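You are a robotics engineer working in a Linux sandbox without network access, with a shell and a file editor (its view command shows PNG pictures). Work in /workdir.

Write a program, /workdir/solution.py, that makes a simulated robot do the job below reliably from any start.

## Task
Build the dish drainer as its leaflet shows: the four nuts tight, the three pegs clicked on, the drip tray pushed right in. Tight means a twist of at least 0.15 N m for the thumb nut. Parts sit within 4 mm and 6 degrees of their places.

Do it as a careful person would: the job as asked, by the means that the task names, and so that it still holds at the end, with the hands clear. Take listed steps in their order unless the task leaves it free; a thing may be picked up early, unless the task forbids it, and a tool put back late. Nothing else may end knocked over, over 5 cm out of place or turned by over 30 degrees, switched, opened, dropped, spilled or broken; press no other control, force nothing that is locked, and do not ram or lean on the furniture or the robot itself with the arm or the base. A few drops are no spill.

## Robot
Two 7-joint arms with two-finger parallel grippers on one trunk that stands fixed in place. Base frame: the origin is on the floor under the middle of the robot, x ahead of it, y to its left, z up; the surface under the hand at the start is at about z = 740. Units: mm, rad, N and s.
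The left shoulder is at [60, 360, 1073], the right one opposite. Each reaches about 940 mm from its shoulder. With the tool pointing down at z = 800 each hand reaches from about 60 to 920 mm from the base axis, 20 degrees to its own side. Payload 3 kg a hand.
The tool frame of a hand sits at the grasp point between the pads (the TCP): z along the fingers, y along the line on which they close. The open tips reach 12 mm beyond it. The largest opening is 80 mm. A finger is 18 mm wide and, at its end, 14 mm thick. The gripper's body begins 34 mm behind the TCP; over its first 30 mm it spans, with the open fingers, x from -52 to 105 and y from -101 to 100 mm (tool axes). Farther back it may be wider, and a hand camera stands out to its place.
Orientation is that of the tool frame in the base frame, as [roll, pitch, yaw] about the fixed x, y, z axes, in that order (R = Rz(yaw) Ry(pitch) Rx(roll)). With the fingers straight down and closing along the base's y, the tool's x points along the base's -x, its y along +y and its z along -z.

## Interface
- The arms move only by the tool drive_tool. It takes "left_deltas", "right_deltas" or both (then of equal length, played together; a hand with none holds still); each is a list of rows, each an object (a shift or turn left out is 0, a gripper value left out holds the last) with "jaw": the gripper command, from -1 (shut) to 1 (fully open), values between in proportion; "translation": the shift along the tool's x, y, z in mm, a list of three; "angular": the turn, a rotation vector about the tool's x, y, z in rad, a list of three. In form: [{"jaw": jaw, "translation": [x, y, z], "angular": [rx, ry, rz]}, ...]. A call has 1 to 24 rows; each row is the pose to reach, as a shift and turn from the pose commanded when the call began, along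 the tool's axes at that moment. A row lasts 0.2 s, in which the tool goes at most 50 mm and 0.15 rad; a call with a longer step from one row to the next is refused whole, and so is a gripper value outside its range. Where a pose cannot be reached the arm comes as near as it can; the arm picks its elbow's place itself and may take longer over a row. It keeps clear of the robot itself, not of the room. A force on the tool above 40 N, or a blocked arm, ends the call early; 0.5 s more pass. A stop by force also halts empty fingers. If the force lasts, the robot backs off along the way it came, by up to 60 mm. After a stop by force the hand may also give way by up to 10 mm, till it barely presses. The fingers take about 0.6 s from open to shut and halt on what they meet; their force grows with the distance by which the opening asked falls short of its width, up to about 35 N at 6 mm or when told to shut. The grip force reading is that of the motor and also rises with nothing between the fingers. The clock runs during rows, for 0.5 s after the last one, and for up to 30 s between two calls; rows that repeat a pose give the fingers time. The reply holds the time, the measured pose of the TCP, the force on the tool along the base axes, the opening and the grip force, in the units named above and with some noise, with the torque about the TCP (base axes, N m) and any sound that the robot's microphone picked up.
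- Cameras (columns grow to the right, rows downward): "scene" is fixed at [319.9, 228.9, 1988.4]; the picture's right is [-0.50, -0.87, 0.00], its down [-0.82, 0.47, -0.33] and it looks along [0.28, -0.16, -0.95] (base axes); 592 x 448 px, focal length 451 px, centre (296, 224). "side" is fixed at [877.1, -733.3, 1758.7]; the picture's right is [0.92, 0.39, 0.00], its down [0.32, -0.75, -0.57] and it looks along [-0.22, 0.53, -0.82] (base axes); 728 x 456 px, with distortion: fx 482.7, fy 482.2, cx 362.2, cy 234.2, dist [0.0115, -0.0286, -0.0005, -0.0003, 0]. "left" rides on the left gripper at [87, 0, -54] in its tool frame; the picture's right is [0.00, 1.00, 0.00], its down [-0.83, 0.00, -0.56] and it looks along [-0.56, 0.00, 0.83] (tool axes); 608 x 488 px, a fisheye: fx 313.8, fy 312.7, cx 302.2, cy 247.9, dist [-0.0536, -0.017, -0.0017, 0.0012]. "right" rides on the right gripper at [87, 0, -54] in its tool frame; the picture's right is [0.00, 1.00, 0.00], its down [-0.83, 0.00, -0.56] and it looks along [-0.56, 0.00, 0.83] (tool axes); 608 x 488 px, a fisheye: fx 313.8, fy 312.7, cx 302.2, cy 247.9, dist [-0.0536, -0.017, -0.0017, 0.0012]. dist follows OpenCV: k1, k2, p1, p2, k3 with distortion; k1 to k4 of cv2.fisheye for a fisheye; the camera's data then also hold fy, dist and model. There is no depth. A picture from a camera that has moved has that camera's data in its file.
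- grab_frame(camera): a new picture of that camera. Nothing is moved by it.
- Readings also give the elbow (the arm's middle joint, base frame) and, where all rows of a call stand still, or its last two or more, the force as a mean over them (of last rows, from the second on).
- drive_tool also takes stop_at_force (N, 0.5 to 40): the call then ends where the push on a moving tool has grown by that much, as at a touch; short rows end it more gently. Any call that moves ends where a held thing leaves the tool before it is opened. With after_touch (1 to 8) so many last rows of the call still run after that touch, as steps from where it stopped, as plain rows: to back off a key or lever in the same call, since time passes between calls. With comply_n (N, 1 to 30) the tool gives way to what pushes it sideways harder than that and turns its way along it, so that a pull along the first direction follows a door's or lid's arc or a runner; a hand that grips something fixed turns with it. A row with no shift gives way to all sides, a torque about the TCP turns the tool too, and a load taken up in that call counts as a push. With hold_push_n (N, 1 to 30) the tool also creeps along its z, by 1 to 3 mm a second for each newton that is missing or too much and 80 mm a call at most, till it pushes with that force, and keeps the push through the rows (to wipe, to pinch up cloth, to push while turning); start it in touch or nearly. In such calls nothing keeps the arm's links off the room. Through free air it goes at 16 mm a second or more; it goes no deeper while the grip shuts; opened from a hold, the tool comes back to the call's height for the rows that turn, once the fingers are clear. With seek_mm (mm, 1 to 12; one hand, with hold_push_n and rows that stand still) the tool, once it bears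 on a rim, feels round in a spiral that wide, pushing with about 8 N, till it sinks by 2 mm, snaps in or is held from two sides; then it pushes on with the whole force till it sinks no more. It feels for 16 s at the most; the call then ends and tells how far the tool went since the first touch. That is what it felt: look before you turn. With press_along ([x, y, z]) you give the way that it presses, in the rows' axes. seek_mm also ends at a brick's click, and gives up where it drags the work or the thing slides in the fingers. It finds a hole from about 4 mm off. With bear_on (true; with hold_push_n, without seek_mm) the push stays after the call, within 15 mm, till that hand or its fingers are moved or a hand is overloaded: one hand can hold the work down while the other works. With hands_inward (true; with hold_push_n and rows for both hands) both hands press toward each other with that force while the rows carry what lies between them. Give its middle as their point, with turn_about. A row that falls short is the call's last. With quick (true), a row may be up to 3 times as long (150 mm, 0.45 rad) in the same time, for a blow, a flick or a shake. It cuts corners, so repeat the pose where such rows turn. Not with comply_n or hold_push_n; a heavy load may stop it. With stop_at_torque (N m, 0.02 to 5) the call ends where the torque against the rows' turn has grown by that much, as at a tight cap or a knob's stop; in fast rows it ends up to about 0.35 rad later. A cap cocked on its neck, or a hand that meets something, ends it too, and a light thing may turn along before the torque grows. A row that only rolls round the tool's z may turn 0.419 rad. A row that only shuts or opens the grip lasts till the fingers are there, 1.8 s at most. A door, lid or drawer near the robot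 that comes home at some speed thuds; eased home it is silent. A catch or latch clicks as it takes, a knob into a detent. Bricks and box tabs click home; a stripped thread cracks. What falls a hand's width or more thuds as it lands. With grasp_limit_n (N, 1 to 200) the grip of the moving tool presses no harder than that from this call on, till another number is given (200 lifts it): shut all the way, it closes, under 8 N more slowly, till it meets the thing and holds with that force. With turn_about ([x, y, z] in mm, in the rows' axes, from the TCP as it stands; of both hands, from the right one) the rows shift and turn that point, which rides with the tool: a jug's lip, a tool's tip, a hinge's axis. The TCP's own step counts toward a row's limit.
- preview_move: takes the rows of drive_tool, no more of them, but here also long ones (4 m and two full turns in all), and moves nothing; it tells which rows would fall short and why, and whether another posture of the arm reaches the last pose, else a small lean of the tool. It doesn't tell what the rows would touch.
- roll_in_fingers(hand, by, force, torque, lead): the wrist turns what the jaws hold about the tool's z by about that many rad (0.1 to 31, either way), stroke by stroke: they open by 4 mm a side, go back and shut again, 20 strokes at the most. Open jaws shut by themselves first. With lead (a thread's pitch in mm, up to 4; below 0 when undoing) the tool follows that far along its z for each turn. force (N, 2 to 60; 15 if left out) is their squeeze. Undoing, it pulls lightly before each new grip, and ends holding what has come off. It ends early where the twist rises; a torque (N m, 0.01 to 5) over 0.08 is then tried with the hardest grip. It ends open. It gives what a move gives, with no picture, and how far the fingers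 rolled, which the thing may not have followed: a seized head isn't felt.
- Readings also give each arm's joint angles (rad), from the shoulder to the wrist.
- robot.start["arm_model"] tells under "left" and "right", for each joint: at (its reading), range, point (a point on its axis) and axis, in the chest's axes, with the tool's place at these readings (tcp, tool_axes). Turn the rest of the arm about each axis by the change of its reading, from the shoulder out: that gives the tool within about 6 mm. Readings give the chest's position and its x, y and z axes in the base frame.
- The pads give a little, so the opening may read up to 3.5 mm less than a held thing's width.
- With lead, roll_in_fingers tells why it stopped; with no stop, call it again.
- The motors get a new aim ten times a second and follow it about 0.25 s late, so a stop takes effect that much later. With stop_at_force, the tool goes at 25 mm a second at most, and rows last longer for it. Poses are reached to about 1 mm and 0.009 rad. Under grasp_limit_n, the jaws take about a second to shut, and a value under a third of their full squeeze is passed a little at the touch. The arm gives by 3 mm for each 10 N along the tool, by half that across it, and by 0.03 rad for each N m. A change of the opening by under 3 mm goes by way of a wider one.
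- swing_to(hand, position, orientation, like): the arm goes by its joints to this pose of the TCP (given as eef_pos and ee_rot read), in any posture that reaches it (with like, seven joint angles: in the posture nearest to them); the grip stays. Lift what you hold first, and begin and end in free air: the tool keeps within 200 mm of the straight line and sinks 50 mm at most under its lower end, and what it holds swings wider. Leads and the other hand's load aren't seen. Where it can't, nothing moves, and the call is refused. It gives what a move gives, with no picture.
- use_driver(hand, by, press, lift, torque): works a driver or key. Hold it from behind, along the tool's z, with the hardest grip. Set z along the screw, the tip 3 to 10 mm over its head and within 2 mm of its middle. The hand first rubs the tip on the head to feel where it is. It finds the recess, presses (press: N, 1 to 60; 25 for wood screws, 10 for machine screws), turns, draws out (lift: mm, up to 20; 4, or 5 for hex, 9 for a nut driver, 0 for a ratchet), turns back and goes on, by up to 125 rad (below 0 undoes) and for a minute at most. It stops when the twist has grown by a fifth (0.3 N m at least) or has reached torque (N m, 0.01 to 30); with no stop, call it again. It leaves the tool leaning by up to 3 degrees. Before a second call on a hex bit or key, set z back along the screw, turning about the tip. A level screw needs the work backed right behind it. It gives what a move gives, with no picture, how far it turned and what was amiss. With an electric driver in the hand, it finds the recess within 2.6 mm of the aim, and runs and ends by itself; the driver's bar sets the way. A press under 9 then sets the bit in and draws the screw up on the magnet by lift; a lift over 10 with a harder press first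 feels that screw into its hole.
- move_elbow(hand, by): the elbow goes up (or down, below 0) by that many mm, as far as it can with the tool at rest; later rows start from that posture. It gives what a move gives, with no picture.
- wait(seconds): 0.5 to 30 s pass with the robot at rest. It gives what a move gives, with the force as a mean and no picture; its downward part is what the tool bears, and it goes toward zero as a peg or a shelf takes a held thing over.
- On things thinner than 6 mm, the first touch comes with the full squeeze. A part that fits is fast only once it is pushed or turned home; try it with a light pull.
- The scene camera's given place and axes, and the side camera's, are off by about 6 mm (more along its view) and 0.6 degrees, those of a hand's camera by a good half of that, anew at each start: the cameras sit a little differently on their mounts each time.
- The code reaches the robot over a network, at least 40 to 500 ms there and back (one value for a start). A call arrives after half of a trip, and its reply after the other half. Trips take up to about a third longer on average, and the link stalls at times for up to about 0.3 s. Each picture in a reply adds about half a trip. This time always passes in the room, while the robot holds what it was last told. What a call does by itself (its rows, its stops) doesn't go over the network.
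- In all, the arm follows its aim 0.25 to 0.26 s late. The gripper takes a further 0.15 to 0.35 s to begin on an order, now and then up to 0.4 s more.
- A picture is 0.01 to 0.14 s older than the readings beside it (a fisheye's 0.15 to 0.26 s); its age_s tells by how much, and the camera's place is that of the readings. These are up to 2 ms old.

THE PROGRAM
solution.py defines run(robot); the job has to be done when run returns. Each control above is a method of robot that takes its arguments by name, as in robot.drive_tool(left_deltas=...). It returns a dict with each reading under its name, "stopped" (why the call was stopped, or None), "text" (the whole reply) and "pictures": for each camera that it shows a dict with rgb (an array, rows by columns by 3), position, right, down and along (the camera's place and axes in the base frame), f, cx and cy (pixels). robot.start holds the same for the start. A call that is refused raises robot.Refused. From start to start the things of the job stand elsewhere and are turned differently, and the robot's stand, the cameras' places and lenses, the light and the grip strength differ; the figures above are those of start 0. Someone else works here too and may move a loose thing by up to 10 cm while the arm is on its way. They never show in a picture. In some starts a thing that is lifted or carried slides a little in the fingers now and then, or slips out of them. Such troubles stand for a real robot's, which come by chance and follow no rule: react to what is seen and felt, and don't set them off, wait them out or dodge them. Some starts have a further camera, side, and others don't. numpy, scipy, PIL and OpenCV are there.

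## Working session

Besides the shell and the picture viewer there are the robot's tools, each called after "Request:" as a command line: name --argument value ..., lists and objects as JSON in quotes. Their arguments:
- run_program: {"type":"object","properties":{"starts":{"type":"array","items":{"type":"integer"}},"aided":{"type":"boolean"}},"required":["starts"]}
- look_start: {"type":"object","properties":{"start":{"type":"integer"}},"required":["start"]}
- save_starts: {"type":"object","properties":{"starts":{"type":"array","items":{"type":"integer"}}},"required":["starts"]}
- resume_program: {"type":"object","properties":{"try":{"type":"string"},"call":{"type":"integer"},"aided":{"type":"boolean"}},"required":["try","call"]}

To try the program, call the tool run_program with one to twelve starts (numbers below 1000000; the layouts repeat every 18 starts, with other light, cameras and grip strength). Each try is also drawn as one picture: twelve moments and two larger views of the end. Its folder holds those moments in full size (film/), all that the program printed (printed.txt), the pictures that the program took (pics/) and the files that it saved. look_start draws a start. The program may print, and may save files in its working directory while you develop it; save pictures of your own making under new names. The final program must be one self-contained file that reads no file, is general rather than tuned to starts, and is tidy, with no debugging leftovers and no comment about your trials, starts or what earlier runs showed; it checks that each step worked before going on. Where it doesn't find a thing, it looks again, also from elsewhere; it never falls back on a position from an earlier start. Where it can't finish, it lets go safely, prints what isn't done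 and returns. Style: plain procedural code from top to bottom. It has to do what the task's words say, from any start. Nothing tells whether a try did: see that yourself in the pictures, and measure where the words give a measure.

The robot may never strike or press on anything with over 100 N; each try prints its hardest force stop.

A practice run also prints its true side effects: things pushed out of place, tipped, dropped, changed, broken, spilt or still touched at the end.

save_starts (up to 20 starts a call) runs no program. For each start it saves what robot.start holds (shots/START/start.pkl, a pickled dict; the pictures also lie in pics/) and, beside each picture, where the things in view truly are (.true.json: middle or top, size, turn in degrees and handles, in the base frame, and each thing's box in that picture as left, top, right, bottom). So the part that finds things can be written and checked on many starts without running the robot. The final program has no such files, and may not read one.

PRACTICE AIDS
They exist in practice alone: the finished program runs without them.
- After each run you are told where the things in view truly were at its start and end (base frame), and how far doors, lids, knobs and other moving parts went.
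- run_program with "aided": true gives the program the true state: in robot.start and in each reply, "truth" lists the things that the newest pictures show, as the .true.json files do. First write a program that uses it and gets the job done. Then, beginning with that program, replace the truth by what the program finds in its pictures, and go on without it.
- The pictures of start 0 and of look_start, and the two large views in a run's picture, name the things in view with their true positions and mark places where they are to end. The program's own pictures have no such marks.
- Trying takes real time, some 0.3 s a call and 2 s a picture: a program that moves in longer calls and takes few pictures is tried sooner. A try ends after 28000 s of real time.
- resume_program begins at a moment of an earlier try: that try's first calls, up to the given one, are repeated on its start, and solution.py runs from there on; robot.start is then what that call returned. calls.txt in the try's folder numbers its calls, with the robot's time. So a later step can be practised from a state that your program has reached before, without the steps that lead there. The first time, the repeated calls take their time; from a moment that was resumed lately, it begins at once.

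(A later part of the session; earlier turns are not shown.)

Request:
run_program --starts '[1012,1013,1014,1015,1016,1017,1018,1019,1020,1021,1022,1023]'

```text
start 1012: the program ran to its end; ended at 1603 s after 744 calls; force stops 0; side effects: none; picture: runs/038_start1012/film.png
truly, at the start (base frame, mm): drainer frame middle [600.0, -6.0, 776.0], turned -29.0 degrees; drainer drip tray middle [411.0, 355.0, 760.0], turned 79.0 degrees; square post middle [689.0, -295.0, 831.0], turned -90.0 degrees; square post middle [689.0, -385.0, 831.0], turned -90.0 degrees; square post middle [769.0, -295.0, 831.0], turned -90.0 degrees; square post middle [769.0, -385.0, 831.0], turned -90.0 degrees; upper basket middle [690.0, 375.0, 774.0], turned -92.0 degrees; drainer cutlery cup middle [889.0, -438.0, 790.0], turned 136.0 degrees; thumb nut middle [344.0, -201.0, 749.0], turned 85.0 degrees; thumb nut middle [353.0, -311.0, 755.0], turned 36.0 degrees; thumb nut middle [374.0, -539.0, 749.0], turned -11.0 degrees; thumb nut middle [428.0, -490.0, 757.0], turned -101.0 degrees; glass peg middle [545.0, -293.0, 779.0], turned 3.0 degrees; glass peg middle [489.0, -360.0, 779.0], turned -90.0 degrees; glass peg middle [460.0, -401.0, 779.0], turned 155.0 degrees; parts board middle [589.0, -365.0, 759.0], turned -90.0 degrees
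truly, at the end (base frame, mm): drainer frame middle [566.0, -43.0, 776.0], turned -90.0 degrees; drainer drip tray middle [551.0, -14.0, 752.0], turned -90.0 degrees; square post middle [652.0, -154.0, 854.0], turned -2.0 degrees; square post middle [481.0, -154.0, 853.0], turned 0.0 degrees; square post middle [651.0, 125.0, 853.0], turned 88.0 degrees; square post middle [481.0, 125.0, 853.0], turned 177.0 degrees; upper basket middle [558.0, -14.0, 916.0], turned -90.0 degrees; drainer cutlery cup middle [568.0, -186.0, 807.0], turned 90.0 degrees; thumb nut middle [651.0, 125.0, 935.0], turned -87.0 degrees; thumb nut middle [652.0, -154.0, 935.0], turned 129.0 degrees; thumb nut middle [481.0, -153.0, 935.0], turned 116.0 degrees; thumb nut middle [481.0, 126.0, 935.0], turned 172.0 degrees; glass peg middle [461.0, -14.0, 956.0], turned -27.0 degrees; glass peg middle [461.0, 61.0, 956.0], turned -120.0 degrees; glass peg middle [461.0, -89.0, 956.0], turned 140.0 degrees
A nut is tight at 0.23 N m.
A nut is tight at 0.27 N m.
A nut is tight at 0.26 N m.
A nut is tight at 0.29 N m.
The dish drainer is built.

start 1013: the program ran to its end; ended at 1704 s after 831 calls; force stops 0; side effects: none; picture: runs/038_start1013/film.png
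truly, at the start (base frame, mm): drainer frame middle [730.0, -44.0, 776.0], turned 19.0 degrees; drainer drip tray middle [389.0, 384.0, 760.0], turned 68.0 degrees; square post middle [627.0, -309.0, 831.0], turned -91.0 degrees; square post middle [625.0, -399.0, 831.0], turned -91.0 degrees; square post middle [707.0, -311.0, 831.0], turned -91.0 degrees; square post middle [705.0, -401.0, 831.0], turned -91.0 degrees; upper basket middle [645.0, 355.0, 774.0], turned -93.0 degrees; drainer cutlery cup middle [846.0, -327.0, 790.0], turned 127.0 degrees; thumb nut middle [357.0, -127.0, 749.0], turned -100.0 degrees; thumb nut middle [304.0, -345.0, 757.0], turned 88.0 degrees; thumb nut middle [287.0, -390.0, 754.0], turned 158.0 degrees; thumb nut middle [375.0, -468.0, 757.0], turned -47.0 degrees; glass peg middle [459.0, -323.0, 779.0], turned -74.0 degrees; glass peg middle [462.0, -385.0, 779.0], turned 104.0 degrees; glass peg middle [466.0, -461.0, 779.0], turned -171.0 degrees; parts board middle [525.0, -377.0, 759.0], turned -91.0 degrees
truly, at the end (base frame, mm): drainer frame middle [569.0, -69.0, 776.0], turned -90.0 degrees; drainer drip tray middle [554.0, -42.0, 752.0], turned -90.0 degrees; square post middle [484.0, -181.0, 853.0], turned 0.0 degrees; square post middle [654.0, -181.0, 853.0], turned -3.0 degrees; square post middle [653.0, 99.0, 853.0], turned 88.0 degrees; square post middle [483.0, 99.0, 853.0], turned 177.0 degrees; upper basket middle [561.0, -42.0, 916.0], turned -90.0 degrees; drainer cutlery cup middle [568.0, -213.0, 807.0], turned 90.0 degrees; thumb nut middle [483.0, 99.0, 935.0], turned -137.0 degrees; thumb nut middle [484.0, -181.0, 935.0], turned 81.0 degrees; thumb nut middle [654.0, -181.0, 935.0],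 turned -88.0 degrees; thumb nut middle [653.0, 99.0, 935.0], turned -157.0 degrees; glass peg middle [464.0, -117.0, 956.0], turned 32.0 degrees; glass peg middle [464.0, 33.0, 957.0], turned 165.0 degrees; glass peg middle [464.0, -42.0, 956.0], turned -38.0 degrees
A nut is tight at 0.24 N m.
A nut is tight at 0.24 N m.
A nut is tight at 0.23 N m.
A nut is tight at 0.23 N m.
The dish drainer is built.

start 1014: the program ran to its end; ended at 1969 s after 830 calls; force stops 0; side effects: none; picture: runs/038_start1014/film.png
truly, at the start (base frame, mm): drainer frame middle [538.0, 65.0, 776.0], turned 27.0 degrees; drainer drip tray middle [413.0, 433.0, 760.0], turned -173.0 degrees; square post middle [689.0, -245.0, 831.0], turned -90.0 degrees; square post middle [689.0, -335.0, 831.0], turned -90.0 degrees; square post middle [769.0, -245.0, 831.0], turned -90.0 degrees; square post middle [769.0, -335.0, 831.0], turned -90.0 degrees; upper basket middle [690.0, 435.0, 774.0], turned -95.0 degrees; drainer cutlery cup middle [682.0, -427.0, 798.0], turned -66.0 degrees; thumb nut middle [361.0, -151.0, 749.0], turned -107.0 degrees; thumb nut middle [409.0, -290.0, 757.0], turned -90.0 degrees; thumb nut middle [340.0, -313.0, 749.0], turned -62.0 degrees; thumb nut middle [368.0, -405.0, 757.0], turned -124.0 degrees; glass peg middle [509.0, -143.0, 771.0], turned -83.0 degrees; glass peg middle [475.0, -280.0, 779.0], turned -100.0 degrees; glass peg middle [482.0, -400.0, 779.0], turned -12.0 degrees; parts board middle [589.0, -315.0, 759.0], turned -90.0 degrees
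truly, at the end (base frame, mm): drainer frame middle [568.0, -15.0, 776.0], turned -100.0 degrees; drainer drip tray middle [556.0, 17.0, 752.0], turned -100.0 degrees; square post middle [464.0, -110.0, 853.0], turned -11.0 degrees; square post middle [632.0, -139.0, 853.0], turned -12.0 degrees; square post middle [514.0, 165.0, 853.0], turned -11.0 degrees; square post middle [680.0, 136.0, 853.0], turned -102.0 degrees; upper basket middle [564.0, 14.0, 916.0], turned -100.0 degrees; drainer cutlery cup middle [543.0, -159.0, 807.0], turned 79.0 degrees; thumb nut middle [464.0, -109.0, 935.0], turned -50.0 degrees; thumb nut middle [514.0, 165.0, 935.0], turned 147.0 degrees; thumb nut middle [680.0, 136.0, 935.0], turned -138.0 degrees; thumb nut middle [632.0, -139.0, 935.0], turned 106.0 degrees; glass peg middle [482.0, 105.0, 956.0], turned -121.0 degrees; glass peg middle [456.0, -43.0, 957.0], turned -141.0 degrees; glass peg middle [469.0, 31.0, 957.0], turned -83.0 degrees
A nut is tight at 0.26 N m.
A nut is tight at 0.24 N m.
A nut is tight at 0.23 N m.
A nut is tight at 0.24 N m.
The dish drainer is built.

start 1015: the program ran to its end; ended at 2229 s after 929 calls; force stops 0; side effects: none; picture: runs/038_start1015/film.png
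truly, at the start (base frame, mm): drainer frame middle [480.0, 22.0, 776.0], turned 172.0 degrees; drainer drip tray middle [398.0, 505.0, 760.0], turned -15.0 degrees; square post middle [639.0, -195.0, 831.0], turned -90.0 degrees; square post middle [639.0, -285.0, 831.0], turned -90.0 degrees; square post middle [719.0, -195.0, 831.0], turned -90.0 degrees; square post middle [719.0, -285.0, 831.0], turned -90.0 degrees; upper basket middle [662.0, 467.0, 774.0], turned -90.0 degrees; drainer cutlery cup middle [851.0, -31.0, 790.0], turned -1.0 degrees; thumb nut middle [299.0, -148.0, 754.0], turned 168.0 degrees; thumb nut middle [284.0, -253.0, 749.0], turned -36.0 degrees; thumb nut middle [289.0, -314.0, 749.0], turned -136.0 degrees; thumb nut middle [295.0, -427.0, 749.0], turned -7.0 degrees; glass peg middle [473.0, -202.0, 779.0], turned -88.0 degrees; glass peg middle [471.0, -260.0, 779.0], turned -94.0 degrees; glass peg middle [375.0, -354.0, 779.0], turned -117.0 degrees; parts board middle [539.0, -265.0, 759.0], turned -90.0 degrees
truly, at the end (base frame, mm): drainer frame middle [570.0, 27.0, 776.0], turned -90.0 degrees; drainer drip tray middle [555.0, 56.0, 752.0], turned -90.0 degrees; square post middle [486.0, -86.0, 853.0], turned -90.0 degrees; square post middle [656.0, -84.0, 853.0], turned -2.0 degrees; square post middle [484.0, 194.0, 853.0], turned 178.0 degrees; square post middle [654.0, 196.0, 853.0], turned -91.0 degrees; upper basket middle [562.0, 55.0, 916.0], turned -90.0 degrees; drainer cutlery cup middle [571.0, -118.0, 807.0], turned -90.0 degrees; thumb nut middle [486.0, -86.0, 935.0], turned 22.0 degrees; thumb nut middle [656.0, -84.0, 935.0], turned 63.0 degrees; thumb nut middle [654.0, 196.0, 935.0], turned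 116.0 degrees; thumb nut middle [484.0, 194.0, 935.0], turned -74.0 degrees; glass peg middle [464.0, 129.0, 957.0], turned -148.0 degrees; glass peg middle [465.0, 54.0, 956.0], turned -168.0 degrees; glass peg middle [465.0, -21.0, 956.0], turned -87.0 degrees
Setback: the fingers met something on their way to the cup.
A nut is tight at 0.27 N m.
A nut is tight at 0.24 N m.
Setback: the nut does not go into its place.
A nut is tight at 0.23 N m.
A nut is tight at 0.26 N m.
The dish drainer is built.

start 1016: the program ran to its end; ended at 1569 s after 755 calls; force stops 0; side effects: none; picture: runs/038_start1016/film.png
truly, at the start (base frame, mm): drainer frame middle [690.0, 50.0, 776.0], turned -5.0 degrees; drainer drip tray middle [479.0, 441.0, 760.0], turned -97.0 degrees; square post middle [739.0, -295.0, 831.0], turned -90.0 degrees; square post middle [739.0, -385.0, 831.0], turned -90.0 degrees; square post middle [819.0, -295.0, 831.0], turned -90.0 degrees; square post middle [819.0, -385.0, 831.0], turned -90.0 degrees; upper basket middle [759.0, 365.0, 774.0], turned -90.0 degrees; drainer cutlery cup middle [792.0, -131.0, 790.0], turned 55.0 degrees; thumb nut middle [393.0, -202.0, 749.0], turned -26.0 degrees; thumb nut middle [392.0, -362.0, 749.0], turned 139.0 degrees; thumb nut middle [449.0, -400.0, 757.0], turned -57.0 degrees; thumb nut middle [430.0, -542.0, 749.0], turned -6.0 degrees; glass peg middle [515.0, -296.0, 779.0], turned 167.0 degrees; glass peg middle [524.0, -340.0, 779.0], turned 140.0 degrees; glass peg middle [508.0, -408.0, 779.0], turned -27.0 degrees; parts board middle [639.0, -365.0, 759.0], turned -90.0 degrees
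truly, at the end (base frame, mm): drainer frame middle [571.0, -30.0, 776.0], turned -90.0 degrees; drainer drip tray middle [556.0, -1.0, 752.0], turned -90.0 degrees; square post middle [656.0, -142.0, 854.0], turned -91.0 degrees; square post middle [486.0, -141.0, 853.0], turned -3.0 degrees; square post middle [487.0, 138.0, 853.0], turned -1.0 degrees; square post middle [657.0, 137.0, 853.0], turned 88.0 degrees; upper basket middle [563.0, -2.0, 916.0], turned -90.0 degrees; drainer cutlery cup middle [570.0, -176.0, 807.0], turned 90.0 degrees; thumb nut middle [656.0, -143.0, 935.0], turned 91.0 degrees; thumb nut middle [486.0, -141.0, 935.0], turned -17.0 degrees; thumb nut middle [657.0, 137.0, 935.0], turned 40.0 degrees; thumb nut middle [487.0, 138.0, 935.0], turned -63.0 degrees; glass peg middle [466.0, 73.0, 956.0], turned 62.0 degrees; glass peg middle [466.0, -1.0, 956.0], turned 170.0 degrees; glass peg middle [465.0, -77.0, 956.0], turned -27.0 degrees
Setback: the fingers did not get the basket.
A nut is tight at 0.24 N m.
A nut is tight at 0.23 N m.
A nut is tight at 0.25 N m.
A nut is tight at 0.26 N m.
The dish drainer is built.

start 1017: the program ran to its end; ended at 2325 s after 1056 calls; force stops 1, the hardest at 40 N; side effects: none; picture: runs/038_start1017/film.png
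truly, at the start (base frame, mm): drainer frame middle [634.0, 22.0, 776.0], turned 179.0 degrees; drainer drip tray middle [356.0, 390.0, 760.0], turned -81.0 degrees; square post middle [643.0, -259.0, 831.0], turned -88.0 degrees; square post middle [646.0, -349.0, 831.0], turned -88.0 degrees; square post middle [723.0, -257.0, 831.0], turned -88.0 degrees; square post middle [726.0, -347.0, 831.0], turned -88.0 degrees; upper basket middle [655.0, 460.0, 774.0], turned -84.0 degrees; drainer cutlery cup middle [496.0, -204.0, 798.0], turned 27.0 degrees; thumb nut middle [312.0, -116.0, 749.0], turned -11.0 degrees; thumb nut middle [282.0, -205.0, 749.0], turned 88.0 degrees; thumb nut middle [307.0, -352.0, 754.0], turned 102.0 degrees; thumb nut middle [340.0, -421.0, 757.0], turned -54.0 degrees; glass peg middle [423.0, -133.0, 771.0], turned -80.0 degrees; glass peg middle [413.0, -325.0, 779.0], turned -175.0 degrees; glass peg middle [417.0, -403.0, 779.0], turned 25.0 degrees; parts board middle [533.0, 417.0, 744.0], turned -89.0 degrees
truly, at the end (base frame, mm): drainer frame middle [682.0, 99.0, 776.0], turned -79.0 degrees; drainer drip tray middle [619.0, 114.0, 752.0], turned -78.0 degrees; square post middle [565.0, 247.0, 853.0], turned 101.0 degrees; square post middle [788.0, 6.0, 853.0], turned 11.0 degrees; square post middle [621.0, -28.0, 853.0], turned 100.0 degrees; square post middle [732.0, 280.0, 854.0], turned -80.0 degrees; upper basket middle [669.0, 125.0, 916.0], turned -79.0 degrees; drainer cutlery cup middle [713.0, -44.0, 807.0], turned 101.0 degrees; thumb nut middle [732.0, 279.0, 935.0], turned -40.0 degrees; thumb nut middle [565.0, 247.0, 935.0], turned -53.0 degrees; thumb nut middle [621.0, -28.0, 935.0], turned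 -120.0 degrees; thumb nut middle [788.0, 6.0, 941.0], turned -73.0 degrees; glass peg middle [423.0, -133.0, 771.0], turned -80.0 degrees; glass peg middle [413.0, -325.0, 779.0], turned -175.0 degrees; glass peg middle [417.0, -403.0, 779.0], turned 25.0 degrees
Setback: the tray is no longer where it was seen.
Setback: the tray does not lie before the frame.
Setback: the post slipped out of the fingers.
Setback: the post does not go into its place.
Setback: the post does not go into its place.
Setback: the basket is not seen well enough in the fingers.
Setback: the left hand did not get to its place.
Setback: the left hand did not get to its place.
Setback: the left hand did not get to its place.
Setback: the frame is not seen well enough.
A nut is tight at 0.25 N m.
A nut is tight at 0.24 N m.
A nut is tight at 0.24 N m.
Setback: the nut is out of reach on its stud.
Setback: the nut is out of reach on its stud.
Setback: the nut is out of reach on its stud.
Setback: the nut is out of reach on its stud.
Setback: the nut is out of reach on its stud.
Setback: the nut is out of reach on its stud.
Giving up: the same step has gone wrong again and again.
Not done: 1 x nut, 3 x peg.

start 1018: the program ran to its end; ended at 361 s after 185 calls; force stops 4, the hardest at 40 N; side effects: none; picture: runs/038_start1018/film.png
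truly, at the start (base frame, mm): drainer frame middle [736.0, 56.0, 776.0], turned 2.0 degrees; drainer drip tray middle [415.0, 489.0, 760.0], turned -88.0 degrees; square post middle [639.0, -195.0, 831.0], turned -90.0 degrees; square post middle [639.0, -285.0, 831.0], turned -90.0 degrees; square post middle [719.0, -195.0, 831.0], turned -90.0 degrees; square post middle [719.0, -285.0, 831.0], turned -90.0 degrees; upper basket middle [655.0, 499.0, 774.0], turned -88.0 degrees; drainer cutlery cup middle [517.0, -305.0, 798.0], turned 10.0 degrees; thumb nut middle [415.0, -83.0, 749.0], turned -102.0 degrees; thumb nut middle [294.0, -202.0, 753.0], turned -90.0 degrees; thumb nut middle [389.0, -253.0, 757.0], turned 106.0 degrees; thumb nut middle [332.0, -385.0, 757.0], turned -86.0 degrees; glass peg middle [447.0, -78.0, 750.0], turned -80.0 degrees; glass peg middle [456.0, -205.0, 779.0], turned -134.0 degrees; glass peg middle [422.0, -336.0, 779.0], turned -66.0 degrees; parts board middle [539.0, -265.0, 759.0], turned -90.0 degrees
truly, at the end (base frame, mm): drainer frame middle [736.0, 56.0, 776.0], turned 2.0 degrees; drainer drip tray middle [415.0, 489.0, 760.0], turned -88.0 degrees; square post middle [639.0, -195.0, 831.0], turned -90.0 degrees; square post middle [639.0, -285.0, 831.0], turned -90.0 degrees; square post middle [719.0, -195.0, 831.0], turned -90.0 degrees; square post middle [719.0, -285.0, 831.0], turned -90.0 degrees; upper basket middle [655.0, 499.0, 774.0], turned -88.0 degrees; drainer cutlery cup middle [517.0, -305.0, 798.0], turned 10.0 degrees; thumb nut middle [415.0, -83.0, 749.0], turned -102.0 degrees; thumb nut middle [294.0, -202.0, 753.0], turned -90.0 degrees; thumb nut middle [389.0, -253.0, 757.0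], turned 106.0 degrees; thumb nut middle [332.0, -385.0, 757.0], turned -86.0 degrees; glass peg middle [447.0, -78.0, 750.0], turned -80.0 degrees; glass peg middle [456.0, -205.0, 779.0], turned -134.0 degrees; glass peg middle [422.0, -336.0, 779.0], turned -66.0 degrees
Setback: the left hand did not get to its place.
Setback: the left hand did not get to its place.
Setback: the left hand did not get to its place.
Setback: the left hand did not get to its place.
Setback: the left hand did not get to its place.
Setback: the left hand did not get to its place.
Giving up: the same step has gone wrong again and again.
Not done: 1 x tray, 1 x cup, 4 x post, 1 x basket, 4 x nut, 3 x peg.

start 1019: the program ran to its end; ended at 1574 s after 779 calls; force stops 0; side effects: none; picture: runs/038_start1019/film.png
truly, at the start (base frame, mm): drainer frame middle [685.0, -100.0, 776.0], turned -10.0 degrees; drainer drip tray middle [448.0, 346.0, 760.0], turned -94.0 degrees; square post middle [689.0, -345.0, 831.0], turned -90.0 degrees; square post middle [689.0, -435.0, 831.0], turned -90.0 degrees; square post middle [769.0, -345.0, 831.0], turned -90.0 degrees; square post middle [769.0, -435.0, 831.0], turned -90.0 degrees; upper basket middle [689.0, 330.0, 774.0], turned -94.0 degrees; drainer cutlery cup middle [795.0, -521.0, 798.0], turned 66.0 degrees; thumb nut middle [414.0, -199.0, 749.0], turned 144.0 degrees; thumb nut middle [337.0, -350.0, 749.0], turned -175.0 degrees; thumb nut middle [383.0, -443.0, 757.0], turned -169.0 degrees; thumb nut middle [391.0, -583.0, 749.0], turned -179.0 degrees; glass peg middle [416.0, -368.0, 779.0], turned -54.0 degrees; glass peg middle [510.0, -393.0, 779.0], turned 50.0 degrees; glass peg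 middle [416.0, -497.0, 779.0], turned 123.0 degrees; parts board middle [589.0, -415.0, 759.0], turned -90.0 degrees
truly, at the end (base frame, mm): drainer frame middle [571.0, -112.0, 776.0], turned -90.0 degrees; drainer drip tray middle [556.0, -85.0, 752.0], turned -90.0 degrees; square post middle [655.0, -224.0, 853.0], turned -3.0 degrees; square post middle [485.0, -223.0, 853.0], turned -93.0 degrees; square post middle [656.0, 56.0, 853.0], turned 89.0 degrees; square post middle [487.0, 57.0, 853.0], turned 177.0 degrees; upper basket middle [562.0, -83.0, 916.0], turned -90.0 degrees; drainer cutlery cup middle [571.0, -259.0, 807.0], turned -90.0 degrees; thumb nut middle [655.0, -224.0, 935.0], turned -116.0 degrees; thumb nut middle [656.0, 56.0, 935.0], turned 133.0 degrees; thumb nut middle [487.0, 57.0, 935.0], turned -57.0 degrees; thumb nut middle [485.0, -223.0, 935.0], turned -83.0 degrees; glass peg middle [465.0, -7.0, 956.0], turned -83.0 degrees; glass peg middle [465.0, -83.0, 956.0], turned 49.0 degrees; glass peg middle [465.0, -158.0, 957.0], turned 108.0 degrees
Setback: the tray slipped out of the fingers.
A nut is tight at 0.27 N m.
A nut is tight at 0.24 N m.
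A nut is tight at 0.22 N m.
A nut is tight at 0.25 N m.
The dish drainer is built.

start 1020: the program ran to its end; ended at 1727 s after 784 calls; force stops 0; side effects: none; picture: runs/038_start1020/film.png
truly, at the start (base frame, mm): drainer frame middle [502.0, -79.0, 776.0], turned -22.0 degrees; drainer drip tray middle [383.0, 348.0, 760.0], turned -92.0 degrees; square post middle [641.0, -340.0, 831.0], turned -90.0 degrees; square post middle [640.0, -430.0, 831.0], turned -90.0 degrees; square post middle [721.0, -340.0, 831.0], turned -90.0 degrees; square post middle [720.0, -430.0, 831.0], turned -90.0 degrees; upper basket middle [624.0, 340.0, 774.0], turned -92.0 degrees; drainer cutlery cup middle [523.0, -349.0, 798.0], turned 154.0 degrees; thumb nut middle [337.0, -292.0, 757.0], turned -147.0 degrees; thumb nut middle [322.0, -405.0, 757.0], turned -170.0 degrees; thumb nut middle [391.0, -450.0, 757.0], turned -177.0 degrees; thumb nut middle [448.0, -595.0, 749.0], turned -39.0 degrees; glass peg middle [425.0, -354.0, 779.0], turned -164.0 degrees; glass peg middle [445.0, -432.0, 779.0], turned 44.0 degrees; glass peg middle [507.0, -461.0, 779.0], turned -176.0 degrees; parts board middle [540.0, -409.0, 759.0], turned -90.0 degrees
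truly, at the end (base frame, mm): drainer frame middle [566.0, -70.0, 776.0], turned -90.0 degrees; drainer drip tray middle [551.0, -41.0, 752.0], turned -90.0 degrees; square post middle [651.0, -181.0, 853.0], turned -1.0 degrees; square post middle [481.0, -182.0, 853.0], turned -93.0 degrees; square post middle [652.0, 98.0, 854.0], turned 178.0 degrees; square post middle [482.0, 98.0, 853.0], turned -92.0 degrees; upper basket middle [559.0, -42.0, 916.0], turned -90.0 degrees; drainer cutlery cup middle [566.0, -216.0, 807.0], turned -90.0 degrees; thumb nut middle [652.0, 98.0, 935.0], turned 152.0 degrees; thumb nut middle [481.0, -182.0, 935.0], turned -165.0 degrees; thumb nut middle [482.0, 98.0, 935.0], turned -41.0 degrees; thumb nut middle [651.0, -181.0, 935.0], turned -169.0 degrees; glass peg middle [462.0, 33.0, 956.0], turned 136.0 degrees; glass peg middle [462.0, -117.0, 956.0], turned 48.0 degrees; glass peg middle [462.0, -42.0, 956.0], turned -138.0 degrees
Setback: the tray is no longer where it was seen.
A nut is tight at 0.24 N m.
A nut is tight at 0.25 N m.
A nut is tight at 0.25 N m.
A nut is tight at 0.28 N m.
The dish drainer is built.

start 1021: the program ran to its end; ended at 1604 s after 748 calls; force stops 0; side effects: none; picture: runs/038_start1021/film.png
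truly, at the start (base frame, mm): drainer frame middle [616.0, 94.0, 776.0], turned 7.0 degrees; drainer drip tray middle [369.0, 443.0, 760.0], turned -91.0 degrees; square post middle [639.0, -195.0, 831.0], turned -90.0 degrees; square post middle [639.0, -285.0, 831.0], turned -90.0 degrees; square post middle [719.0, -195.0, 831.0], turned -90.0 degrees; square post middle [719.0, -285.0, 831.0], turned -90.0 degrees; upper basket middle [623.0, 537.0, 774.0], turned -78.0 degrees; drainer cutlery cup middle [715.0, -87.0, 790.0], turned 178.0 degrees; thumb nut middle [381.0, -193.0, 757.0], turned 147.0 degrees; thumb nut middle [330.0, -244.0, 757.0], turned -92.0 degrees; thumb nut middle [271.0, -261.0, 749.0], turned 114.0 degrees; thumb nut middle [326.0, -441.0, 749.0], turned 154.0 degrees; glass peg middle [468.0, -113.0, 771.0], turned 145.0 degrees; glass peg middle [412.0, -243.0, 779.0], turned -131.0 degrees; glass peg middle [419.0, -333.0, 779.0], turned -15.0 degrees; parts board middle [539.0, -265.0, 759.0], turned -90.0 degrees
truly, at the end (base frame, mm): drainer frame middle [545.0, 27.0, 776.0], turned -90.0 degrees; drainer drip tray middle [530.0, 56.0, 752.0], turned -90.0 degrees; square post middle [629.0, -86.0, 853.0], turned -1.0 degrees; square post middle [460.0, -84.0, 853.0], turned -2.0 degrees; square post middle [461.0, 195.0, 853.0], turned 179.0 degrees; square post middle [630.0, 195.0, 854.0], turned -92.0 degrees; upper basket middle [537.0, 56.0, 916.0], turned -90.0 degrees; drainer cutlery cup middle [546.0, -118.0, 807.0], turned 90.0 degrees; thumb nut middle [629.0, -86.0, 935.0], turned -172.0 degrees; thumb nut middle [461.0, 195.0, 935.0], turned 123.0 degrees; thumb nut middle [630.0, 195.0, 935.0], turned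 -30.0 degrees; thumb nut middle [460.0, -84.0, 935.0], turned 146.0 degrees; glass peg middle [440.0, 131.0, 956.0], turned 130.0 degrees; glass peg middle [439.0, -18.0, 956.0], turned -116.0 degrees; glass peg middle [440.0, 57.0, 956.0], turned 0.0 degrees
A nut is tight at 0.25 N m.
A nut is tight at 0.26 N m.
A nut is tight at 0.25 N m.
A nut is tight at 0.24 N m.
The dish drainer is built.

start 1022: the program ran to its end; ended at 1719 s after 851 calls; force stops 0; side effects: none; picture: runs/038_start1022/film.png
truly, at the start (base frame, mm): drainer frame middle [471.0, -109.0, 776.0], turned 3.0 degrees; drainer drip tray middle [365.0, 264.0, 760.0], turned -178.0 degrees; square post middle [639.0, -295.0, 831.0], turned -90.0 degrees; square post middle [639.0, -385.0, 831.0], turned -90.0 degrees; square post middle [719.0, -295.0, 831.0], turned -90.0 degrees; square post middle [719.0, -385.0, 831.0], turned -90.0 degrees; upper basket middle [636.0, 330.0, 774.0], turned -88.0 degrees; drainer cutlery cup middle [852.0, -295.0, 790.0], turned 139.0 degrees; thumb nut middle [335.0, -254.0, 757.0], turned -145.0 degrees; thumb nut middle [311.0, -321.0, 757.0], turned 53.0 degrees; thumb nut middle [318.0, -426.0, 757.0], turned -136.0 degrees; thumb nut middle [471.0, -551.0, 749.0], turned -65.0 degrees; glass peg middle [511.0, -270.0, 779.0], turned 60.0 degrees; glass peg middle [442.0, -314.0, 779.0], turned 29.0 degrees; glass peg middle [476.0, -403.0, 779.0], turned 56.0 degrees; parts board middle [539.0, -365.0, 759.0], turned -90.0 degrees
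truly, at the end (base frame, mm): drainer frame middle [568.0, -67.0, 776.0], turned -90.0 degrees; drainer drip tray middle [552.0, -40.0, 752.0], turned -90.0 degrees; square post middle [652.0, -179.0, 853.0], turned 0.0 degrees; square post middle [483.0, -178.0, 853.0], turned -91.0 degrees; square post middle [654.0, 101.0, 854.0], turned 178.0 degrees; square post middle [484.0, 102.0, 853.0], turned -93.0 degrees; upper basket middle [560.0, -38.0, 916.0], turned -90.0 degrees; drainer cutlery cup middle [567.0, -212.0, 807.0], turned 89.0 degrees; thumb nut middle [654.0, 101.0, 935.0], turned 142.0 degrees; thumb nut middle [483.0, -179.0, 935.0], turned 46.0 degrees; thumb nut middle [651.0, -179.0, 935.0], turned -6.0 degrees; thumb nut middle [484.0, 102.0, 935.0], turned -128.0 degrees; glass peg middle [463.0, -37.0, 956.0], turned -1.0 degrees; glass peg middle [464.0, 38.0, 956.0], turned -46.0 degrees; glass peg middle [463.0, -112.0, 956.0], turned 85.0 degrees
A nut is tight at 0.25 N m.
A nut is tight at 0.26 N m.
Setback: the nut slipped out of the fingers.
A nut is tight at 0.39 N m.
A nut is tight at 0.24 N m.
The dish drainer is built.

start 1023: the program ran to its end; ended at 1847 s after 818 calls; force stops 0; side effects: none; picture: runs/038_start1023/film.png
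truly, at the start (base frame, mm): drainer frame middle [589.0, 89.0, 776.0], turned 163.0 degrees; drainer drip tray middle [484.0, 439.0, 760.0], turned -92.0 degrees; square post middle [739.0, -245.0, 831.0], turned -90.0 degrees; square post middle [739.0, -335.0, 831.0], turned -90.0 degrees; square post middle [819.0, -245.0, 831.0], turned -90.0 degrees; square post middle [819.0, -335.0, 831.0], turned -90.0 degrees; upper basket middle [725.0, 432.0, 774.0], turned -92.0 degrees; drainer cutlery cup middle [893.0, -305.0, 795.0], turned -88.0 degrees; thumb nut middle [449.0, -189.0, 757.0], turned 134.0 degrees; thumb nut middle [389.0, -297.0, 749.0], turned -64.0 degrees; thumb nut middle [424.0, -353.0, 757.0], turned 46.0 degrees; thumb nut middle [472.0, -411.0, 757.0], turned 116.0 degrees; glass peg middle [594.0, -238.0, 779.0], turned -5.0 degrees; glass peg middle [543.0, -265.0, 779.0], turned 167.0 degrees; glass peg middle [572.0, -369.0, 779.0], turned -94.0 degrees; parts board middle [605.0, 435.0, 744.0], turned -92.0 degrees
truly, at the end (base frame, mm): drainer frame middle [570.0, 13.0, 776.0], turned -90.0 degrees; drainer drip tray middle [555.0, 42.0, 752.0], turned -90.0 degrees; square post middle [656.0, -99.0, 853.0], turned 0.0 degrees; square post middle [486.0, -99.0, 853.0], turned -1.0 degrees; square post middle [654.0, 182.0, 853.0], turned -92.0 degrees; square post middle [483.0, 181.0, 853.0], turned 90.0 degrees; upper basket middle [562.0, 41.0, 916.0], turned -89.0 degrees; drainer cutlery cup middle [569.0, -132.0, 807.0], turned -87.0 degrees; thumb nut middle [483.0, 181.0, 935.0], turned -61.0 degrees; thumb nut middle [486.0, -99.0, 935.0], turned -38.0 degrees; thumb nut middle [656.0, -99.0, 935.0], turned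 -34.0 degrees; thumb nut middle [653.0, 182.0, 935.0], turned -82.0 degrees; glass peg middle [466.0, -35.0, 956.0], turned 26.0 degrees; glass peg middle [465.0, 40.0, 956.0], turned 92.0 degrees; glass peg middle [464.0, 115.0, 956.0], turned -129.0 degrees
Setback: the tray slipped out of the fingers.
Setback: the post slipped out of the fingers.
A nut is tight at 0.24 N m.
A nut is tight at 0.26 N m.
A nut is tight at 0.26 N m.
A nut is tight at 0.26 N m.
The dish drainer is built.
```

```bash
cd /workdir/runs/038_start1018; ls . pics | head -80; sed -n '1,400p' calls.txt | cut -c1-260 | tail -n 130
```

```text
.:
calls.txt
film
film.png
pics
printed.txt
solution.py

pics:
000_left.json
000_left.png
000_right.json
000_right.png
000_scene.json
000_scene.png
000_side.json
000_side.png
004_right.json
004_right.png
006_right.json
006_right.png
010_right.json
010_right.png
013_right.json
013_right.png
024_left.json
024_left.png
026_left.json
026_left.png
031_left.json
031_left.png
034_left.json
034_left.png
044_right.json
044_right.png
047_right.json
047_right.png
051_right.json
051_right.png
053_right.json
053_right.png
062_left.json
062_left.png
065_left.json
065_left.png
070_left.json
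070_left.png
073_left.json
073_left.png
083_right.json
083_right.png
086_right.json
086_right.png
089_right.json
089_right.png
093_right.json
093_right.png
102_left.json
102_left.png
105_left.json
105_left.png
109_left.json
109_left.png
113_left.json
113_left.png
122_right.json
122_right.png
126_right.json
126_right.png
129_right.json
129_right.png
132_right.json
132_right.png
140_left.json
140_left.png
142_left.json
142_left.png
145_left.json
145_left.png
148_left.json
56 107.8 s drive_tool
57 109.0 s wait
58 109.2 s grab_frame
59 114.7 s drive_tool
60 116.5 s drive_tool
61 118.6 s drive_tool
62 122.6 s drive_tool
63 123.8 s wait
64 127.0 s drive_tool
65 127.2 s grab_frame
66 130.5 s drive_tool
67 130.7 s grab_frame
68 133.8 s drive_tool
69 136.5 s drive_tool
70 136.7 s grab_frame
71 140.6 s drive_tool
72 141.8 s wait
73 142.0 s grab_frame
74 144.6 s drive_tool
75 145.8 s wait
76 147.0 s move_elbow
77 149.5 s drive_tool
78 150.7 s wait
79 151.8 s move_elbow
80 154.9 s drive_tool
81 155.1 s grab_frame
82 158.3 s drive_tool
83 158.6 s grab_frame
84 161.6 s drive_tool
85 162.8 s wait
86 165.5 s drive_tool
87 165.7 s grab_frame
88 169.5 s drive_tool
89 170.7 s wait
90 170.9 s grab_frame
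91 175.4 s drive_tool
92 178.1 s drive_tool
93 180.1 s drive_tool
94 182.7 s drive_tool
95 184.9 s drive_tool
96 188.1 s drive_tool
97 189.3 s wait
98 189.5 s grab_frame
99 192.7 s drive_tool
100 193.9 s wait
101 194.1 s grab_frame
102 197.1 s drive_tool
103 199.8 s drive_tool
104 200.0 s grab_frame
105 203.8 s drive_tool
106 204.0 s grab_frame
107 206.7 s drive_tool
108 207.9 s wait
109 209.1 s move_elbow
110 211.6 s drive_tool
111 212.8 s wait
112 215.9 s drive_tool
113 216.2 s grab_frame
114 219.4 s drive_tool
115 219.6 s grab_frame
116 222.7 s drive_tool
117 225.4 s drive_tool
118 225.6 s grab_frame
119 229.5 s drive_tool
120 229.7 s grab_frame
121 235.1 s drive_tool
122 236.9 s drive_tool
123 238.1 s drive_tool
124 240.7 s drive_tool
125 243.0 s drive_tool
126 244.2 s wait
127 247.4 s drive_tool
128 247.6 s grab_frame
129 250.9 s drive_tool
130 251.1 s grab_frame
131 254.1 s drive_tool
132 256.8 s drive_tool
133 257.0 s grab_frame
134 260.9 s drive_tool
135 261.1 s grab_frame
136 263.8 s drive_tool
137 265.0 s wait
138 266.2 s move_elbow
139 268.7 s drive_tool
140 271.9 s drive_tool
141 272.1 s grab_frame
142 275.4 s drive_tool
143 276.6 s wait
144 276.8 s grab_frame
145 279.9 s drive_tool
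146 282.6 s drive_tool
147 283.8 s wait
148 284.0 s grab_frame
149 287.9 s drive_tool
150 288.1 s grab_frame
151 294.2 s drive_tool
152 295.4 s wait
153 297.2 s drive_tool
154 298.6 s drive_tool
155 301.9 s drive_tool
156 303.1 s wait
157 305.4 s drive_tool
158 308.6 s drive_tool
159 308.7 s grab_frame
160 312.0 s drive_tool
161 312.2 s grab_frame
162 315.3 s drive_tool
163 318.0 s drive_tool
164 318.2 s grab_frame
165 322.0 s drive_tool
166 322.2 s grab_frame
167 324.9 s drive_tool
168 326.1 s wait
169 327.2 s move_elbow
170 329.7 s drive_tool
171 330.7 s move_elbow
172 333.9 s drive_tool
173 334.1 s grab_frame
174 337.3 s drive_tool
175 337.5 s grab_frame
176 340.6 s drive_tool
177 343.3 s drive_tool
178 343.5 s grab_frame
179 347.3 s drive_tool
180 347.5 s grab_frame
181 352.5 s drive_tool
182 354.4 s drive_tool
183 355.9 s drive_tool
184 359.8 s drive_tool
185 361.0 s wait
```

View /workdir/runs/038_start1018/film.png

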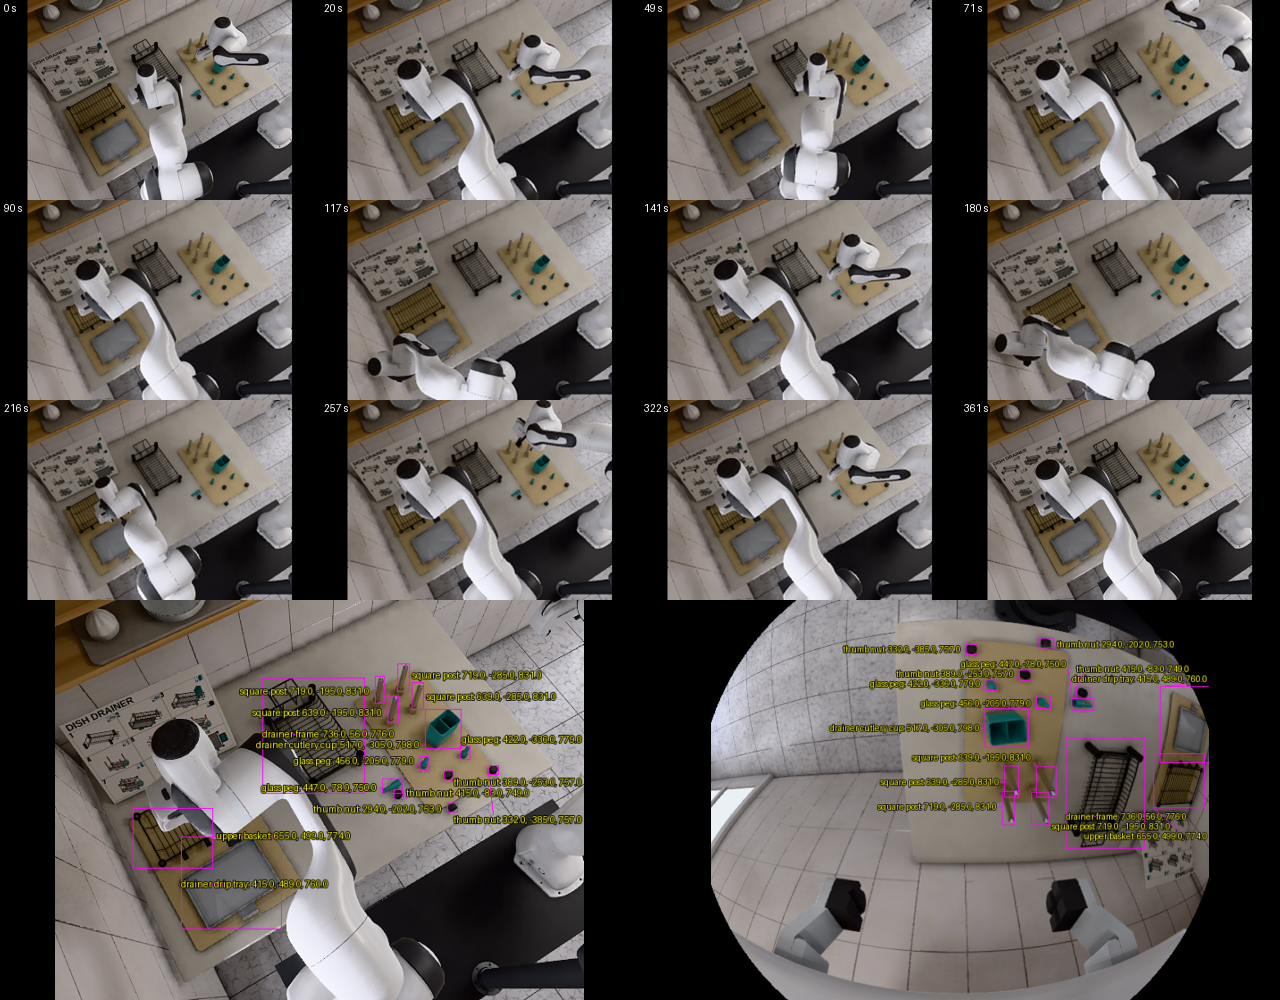

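```bash
cd /workdir; cat src/d_move.py
```

```text
# ---------------------------------------------------------------- moving the hands

CAMERA = np.array([86.5, 0.0, -53.7])
GAZE = np.array([-0.562, 0.0, 0.827])
OPEN_GROUND = np.array([540.0, 280.0])  # where, on its own side, a hand can turn any way


def tool(hand, reading=None):
    reading = reading or S['reading']
    T = shift(*reading[hand + '_eef_pos'])
    T[:3, :3] = Rotation.from_euler('xyz', reading[hand + '_ee_rot']).as_matrix()
    return T


def force(hand):
    return np.array(S['reading'].get(hand + '_mean force') or S['reading'][hand + '_wrist_force'])


def opening(hand):
    return S['reading'][hand + '_gripper_width']


def others(*excepted):
    return [thing for thing in S['things'] if not any(thing is other for other in excepted)]


def aim(hand):
    """The pose last commanded, unless the arm has ended up elsewhere."""
    return S['aim'][hand] if coincide(S['aim'][hand], tool(hand), 1.8, 0.8) else tool(hand)


def call(name, **arguments):
    """Runs one of the robot's controls and keeps track of what the hands hold.  Tells why it stopped, or None."""
    try:
        S['reading'] = getattr(S['robot'], name)(**arguments)
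    except S['robot'].Refused as refusal:
        raise Trouble('a move was refused: %s' % refusal)
    stopped, load = S['reading']['stopped'], S['load']
    if load:
        load['pose'] = tool(S['hand']) @ inv(load['grip'])
        if opening(S['hand']) < load['style']['narrow'] / 3:
            S['load'] = None
            load.update(lost=True, pose=raised(load['pose'], S['table'] - points_of([load])[:, 2].min()))
            load.pop('seat', None)
            raise Trouble('the %s slipped out of the fingers' % load['kind'])
    return stopped


def drive(hand, poses, width=None, **options):
    """One call of drive_tool through these poses.  Tells why it stopped, or None."""
    start = aim(hand)
    rows, last = [], np.zeros(3)
    for T in poses:
        angular = rotvec(inv(start) @ T)
        if angular @ last < 0 and np.linalg.norm(last) > 2:
            angular -= 2 * np.pi * unit(angular)
        rows.append({'translation': spot(inv(start) @ T).tolist(), 'angular': angular.tolist()})
        last = angular
    if width is not None:
        rows = [dict(row, jaw=float(np.clip(width / 40 - 1, -1, 1))) for row in rows]
    stopped = call('drive_tool', **{hand + '_deltas': rows}, **options)
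    S['aim'][hand] = tool(hand) if stopped or 'hold_push_n' in options else poses[-1]
    return stopped


def move(hand, goal, stride=45.0, swing=8.0, rest=0, **options):
    """Goes in a straight line to the goal, and rests there for so many rows.  Tells why it stopped, or None."""
    poses = resampled([aim(hand), goal], stride, swing, True) + [goal] * rest
    for k in range(0, len(poses), 24):
        stopped = drive(hand, poses[k:k + 24], **options)
        if stopped:
            return stopped
    return None


def route(hand, goal):
    """Tool poses that lead round by the joints to the goal, well over everything in between; or None."""
    start, load = aim(hand), S['load']
    q = np.array([S['reading'][hand + '_joint angles'], postures(hand, [goal])[0][0]])
    count = int(max(apart(start, goal)[0] / 25, np.abs(q[1] - q[0]).max() / 0.12)) + 4
    share = np.linspace(0, 1, count + 1)
    poses = forward(hand, q[0] + np.outer(share, q[1] - q[0]))[0]
    poses = [between(start @ inv(poses[0]) @ T, goal @ inv(poses[-1]) @ T, s) for T, s in zip(poses, share)]
    home = shoulder(hand)[:2]
    radius = np.interp(share, [0, 1], [np.linalg.norm(spot(T)[:2] - home) for T in (start, goal)])
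    track = np.array([home + r * unit(spot(T)[:2] - home) for T, r in zip(poses, radius)])
    aside, arch = unit((track[-1] - track[0] + 1e-6)[::-1] * [1, -1]), np.abs(np.sin(np.pi * share)) ** 0.7
    detours = [(far * aside, 1) for far in (0, 70, -70, 140, -140)]
    detours.append((OPEN_GROUND * [1, SIDE[hand]] - track.mean(0), arch))
    height = np.interp(share, [0, 1], np.minimum([start[2, 3], goal[2, 3]], CEILING))
    scene = max(opening(hand), 40), others(load), load
    _, end_gaps, end_out = trial(hand, [start, goal], *scene)
    hang = max(12, start[2, 3] - points_of([load])[:, 2].min()) if load else 12
    safe = max(S['table'] + 135 + hang, S['lowest']) if apart(start, goal)[0] > 60 else 0
    best = (np.inf, None)
    for top in sorted(np.arange(height.min(), CEILING + 1, 25), key=lambda z: (z < safe, abs(z - safe))):
        for detour, rise in detours:
            points = np.column_stack([track + np.outer(arch, detour), height + rise * np.maximum(top - height, 0)])
            path = resampled([start] + [placed(T, point) for T, point in zip(poses, points)] + [goal], 15, 8)
            play, gap, out = trial(hand, path, *scene)
            away = np.array([[np.hypot(*(spot(T) - spot(end))[:2]) + apart(T, end)[1] for end in (start, goal)]
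                             for T in path])
            wanted = np.minimum((end_gaps - 2 + np.maximum(away - 10, 0) / 3).min(1), 23)
            strain = 300 * max(0.03 - play[2:-2].min(initial=1), 0)
            fault = max((wanted - gap).max(), 0) + strain + max(out.max() - end_out.max() - 5, 0) / 5
            if fault == 0:
                return path
            if (gap > np.minimum(wanted - 3, 5)).all() and strain < 20 and out.max() < end_out.max() + 25:
                best = min(best, (fault, path), key=lambda item: item[0])
    return best[1]


def resampled(path, stride, swing, gentle=False):
    """A path as even steps of at most this shift and turn; if gentle, with shorter ones at its ends."""
    length = np.cumsum([0] + [max(np.divide(apart(a, b), (stride, swing))) + 1e-6 for a, b in zip(path, path[1:])])
    count = int(length[-1]) + 1
    speed = np.array([0.25, 0.6] + [1.0] * (count - 1) + [0.6, 0.25]) if gentle and count > 1 else np.ones(count)
    where = np.interp(np.cumsum(speed) / speed.sum() * length[-1], length, np.arange(len(path)))
    index = np.minimum(where.astype(int), len(path) - 2)
    return [between(path[k], path[k + 1], at - k) for k, at in zip(index, where)]


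def travel(hand, goal, width=None):
    """Brings the hand, with what it holds, through free air to the goal; the other one makes room first."""
    if S['hand'] != hand:
        park()
        S['hand'] = hand
    pace = (25, 4.5) if S['load'] and S['load']['kind'] in ('frame', 'basket', 'tray') else (45, 8)
    path = route(hand, goal)
    if not path:
        raise Trouble('there is no free way for the %s hand' % hand)
    poses = resampled([aim(hand)] + path, *pace, True) + [goal]
    for leg in np.array_split(poses, (len(poses) + 15) // 16):
        if not drive(hand, leg, width) and not coincide(tool(hand), leg[-1], 1.8, 0.8):
            call('wait', seconds=0.5)
        raise_elbow(hand)
        if not coincide(tool(hand), leg[-1], 8, 4):
            raise Trouble('the %s hand did not get to its place' % hand)


def raise_elbow(hand):
    """Brings back an elbow that has swung out sideways, or an upper arm that has wound itself round."""
    q, now = postures(hand, [tool(hand)])[0], np.array(S['reading'][hand + '_joint angles'])
    if abs(q[0, 0] - now[0]) > 1.5:
        _, gap, out = trial(hand, forward(hand, np.linspace(now, q[0], 12))[0], 80, others(S['load']), S['load'])
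        if gap.min() > 25 and out.max() < 10:
            call('swing_to', hand=hand, position=S['reading'][hand + '_eef_pos'],
                 orientation=S['reading'][hand + '_ee_rot'], like=q[0].tolist())
    miss = forward(hand, q)[1][0, 3] - S['reading'][hand + '_elbow']
    if np.linalg.norm(miss) > 50:
        call('move_elbow', hand=hand, by=float(max(miss[2], 0) + 10))


def park():
    travel(S['hand'], placed(pointing(0), PARKED * [1, SIDE[S['hand']], 1]))


def settle(hand, goal, within, point=(0, 0, 0), tries=4):
    """Corrects the arm until this point of the tool is where the goal puts it, but not down into what it bears on."""
    for attempt in range(tries):
        now = tool(hand)
        miss = apply(goal, point) - apply(now, point)
        if force(hand)[2] > 2.5:
            miss[2] = max(miss[2], 0)
        if apart(now, goal)[1] > 0.8 and attempt < 2:
            target = goal @ inv(now) @ aim(hand)
        elif np.linalg.norm(miss * [1, 1, 0.5]) > within:
            target = shift(*miss * (0.7 if np.linalg.norm(miss) < 1.5 else 1)) @ aim(hand)
        else:
            return
        move(hand, target, stride=10, swing=3, rest=2)


def grip(hand, width, **options):
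    """Opens or shuts the fingers.  Tells why that was stopped, or None."""
    return drive(hand, [aim(hand)] * 3, width, **options)


def looking(target, distance, yaw, pitch):
    """The tool pose from which its camera has the target in the middle of the picture."""
    T = pointing(yaw, pitch)
    return placed(T, np.asarray(target, float) - apply(T, CAMERA + distance * GAZE))


def in_sight(camera, target, things):
    """Whether none of these things is near the line from the camera to the target."""
    points = points_of(things) - target
    along = np.clip(points @ unit(camera - target), 25, np.linalg.norm(camera - target))
    return np.linalg.norm(points - np.outer(along, unit(camera - target)), axis=1).min(initial=99) > 14


def hand_for(point):
    """The hand that is to look at a point."""
    return S['hand'] if S['load'] or abs(point[1]) < 150 else 'left' if point[1] > 0 else 'right'


def views(target, distance, subject=None, pitches=(0, 0), hand=None, earlier=()):
    """Pictures of a point (after the earlier ones), each from a free place on another side of it."""
    hand, load, pics = hand or hand_for(target), S['load'], list(earlier)
    options = np.array([(distance * far, yaw, tilt) for far in (1, 1.35, 1.8) for yaw in range(0, 360, 20)
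                        for tilt in (-25, -12, 0, 12, 25, 38)])
    poses = np.array([looking(target, *option) for option in options])
    q, play = postures(hand, poses)
    usable = np.flatnonzero((play > 0.1) & (poses[:, 2, 3] > S['lowest']) & (poses[:, 2, 3] < CEILING))
    base = 4 * np.maximum(0.3 - play, 0) + 4 * np.maximum(-0.3 - q[:, 1], 0) + 1.5 * options[:, 0] / distance
    _, gap, out = trial(hand, poses[usable], 80, others(load), load)
    blocked = [not in_sight(apply(T, CAMERA), target, others(load, subject)) for T in poses[usable]]
    base[usable] += out / 20 + 2.5 * np.array(blocked)
    usable = usable[(gap > 20) & (out < 12)]
    if not len(usable):
        raise Trouble('the %s hand finds no place to look from' % hand)
    for pitch in pitches:
        cost = base + 0.2 * np.abs(q - S['reading'][hand + '_joint angles']).sum(1) + np.abs(options[:, 2] - pitch) / 25
        for pic in pics:
            cost += 3 * np.maximum(poses[:, :2, 1] @ pic['tool'][:2, 1], 0) ** 2
            cost += 50 * np.maximum(poses[:, :3, :3] @ GAZE @ pic['axes'][2] - 0.8, 0)
        ranked = poses[usable[cost[usable].argsort()]]
        travel(hand, next((T for T in ranked[:30:3] if route(hand, T)), ranked[0]), None if load else 80)
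        pics.append(picture(hand))
    return pics
```

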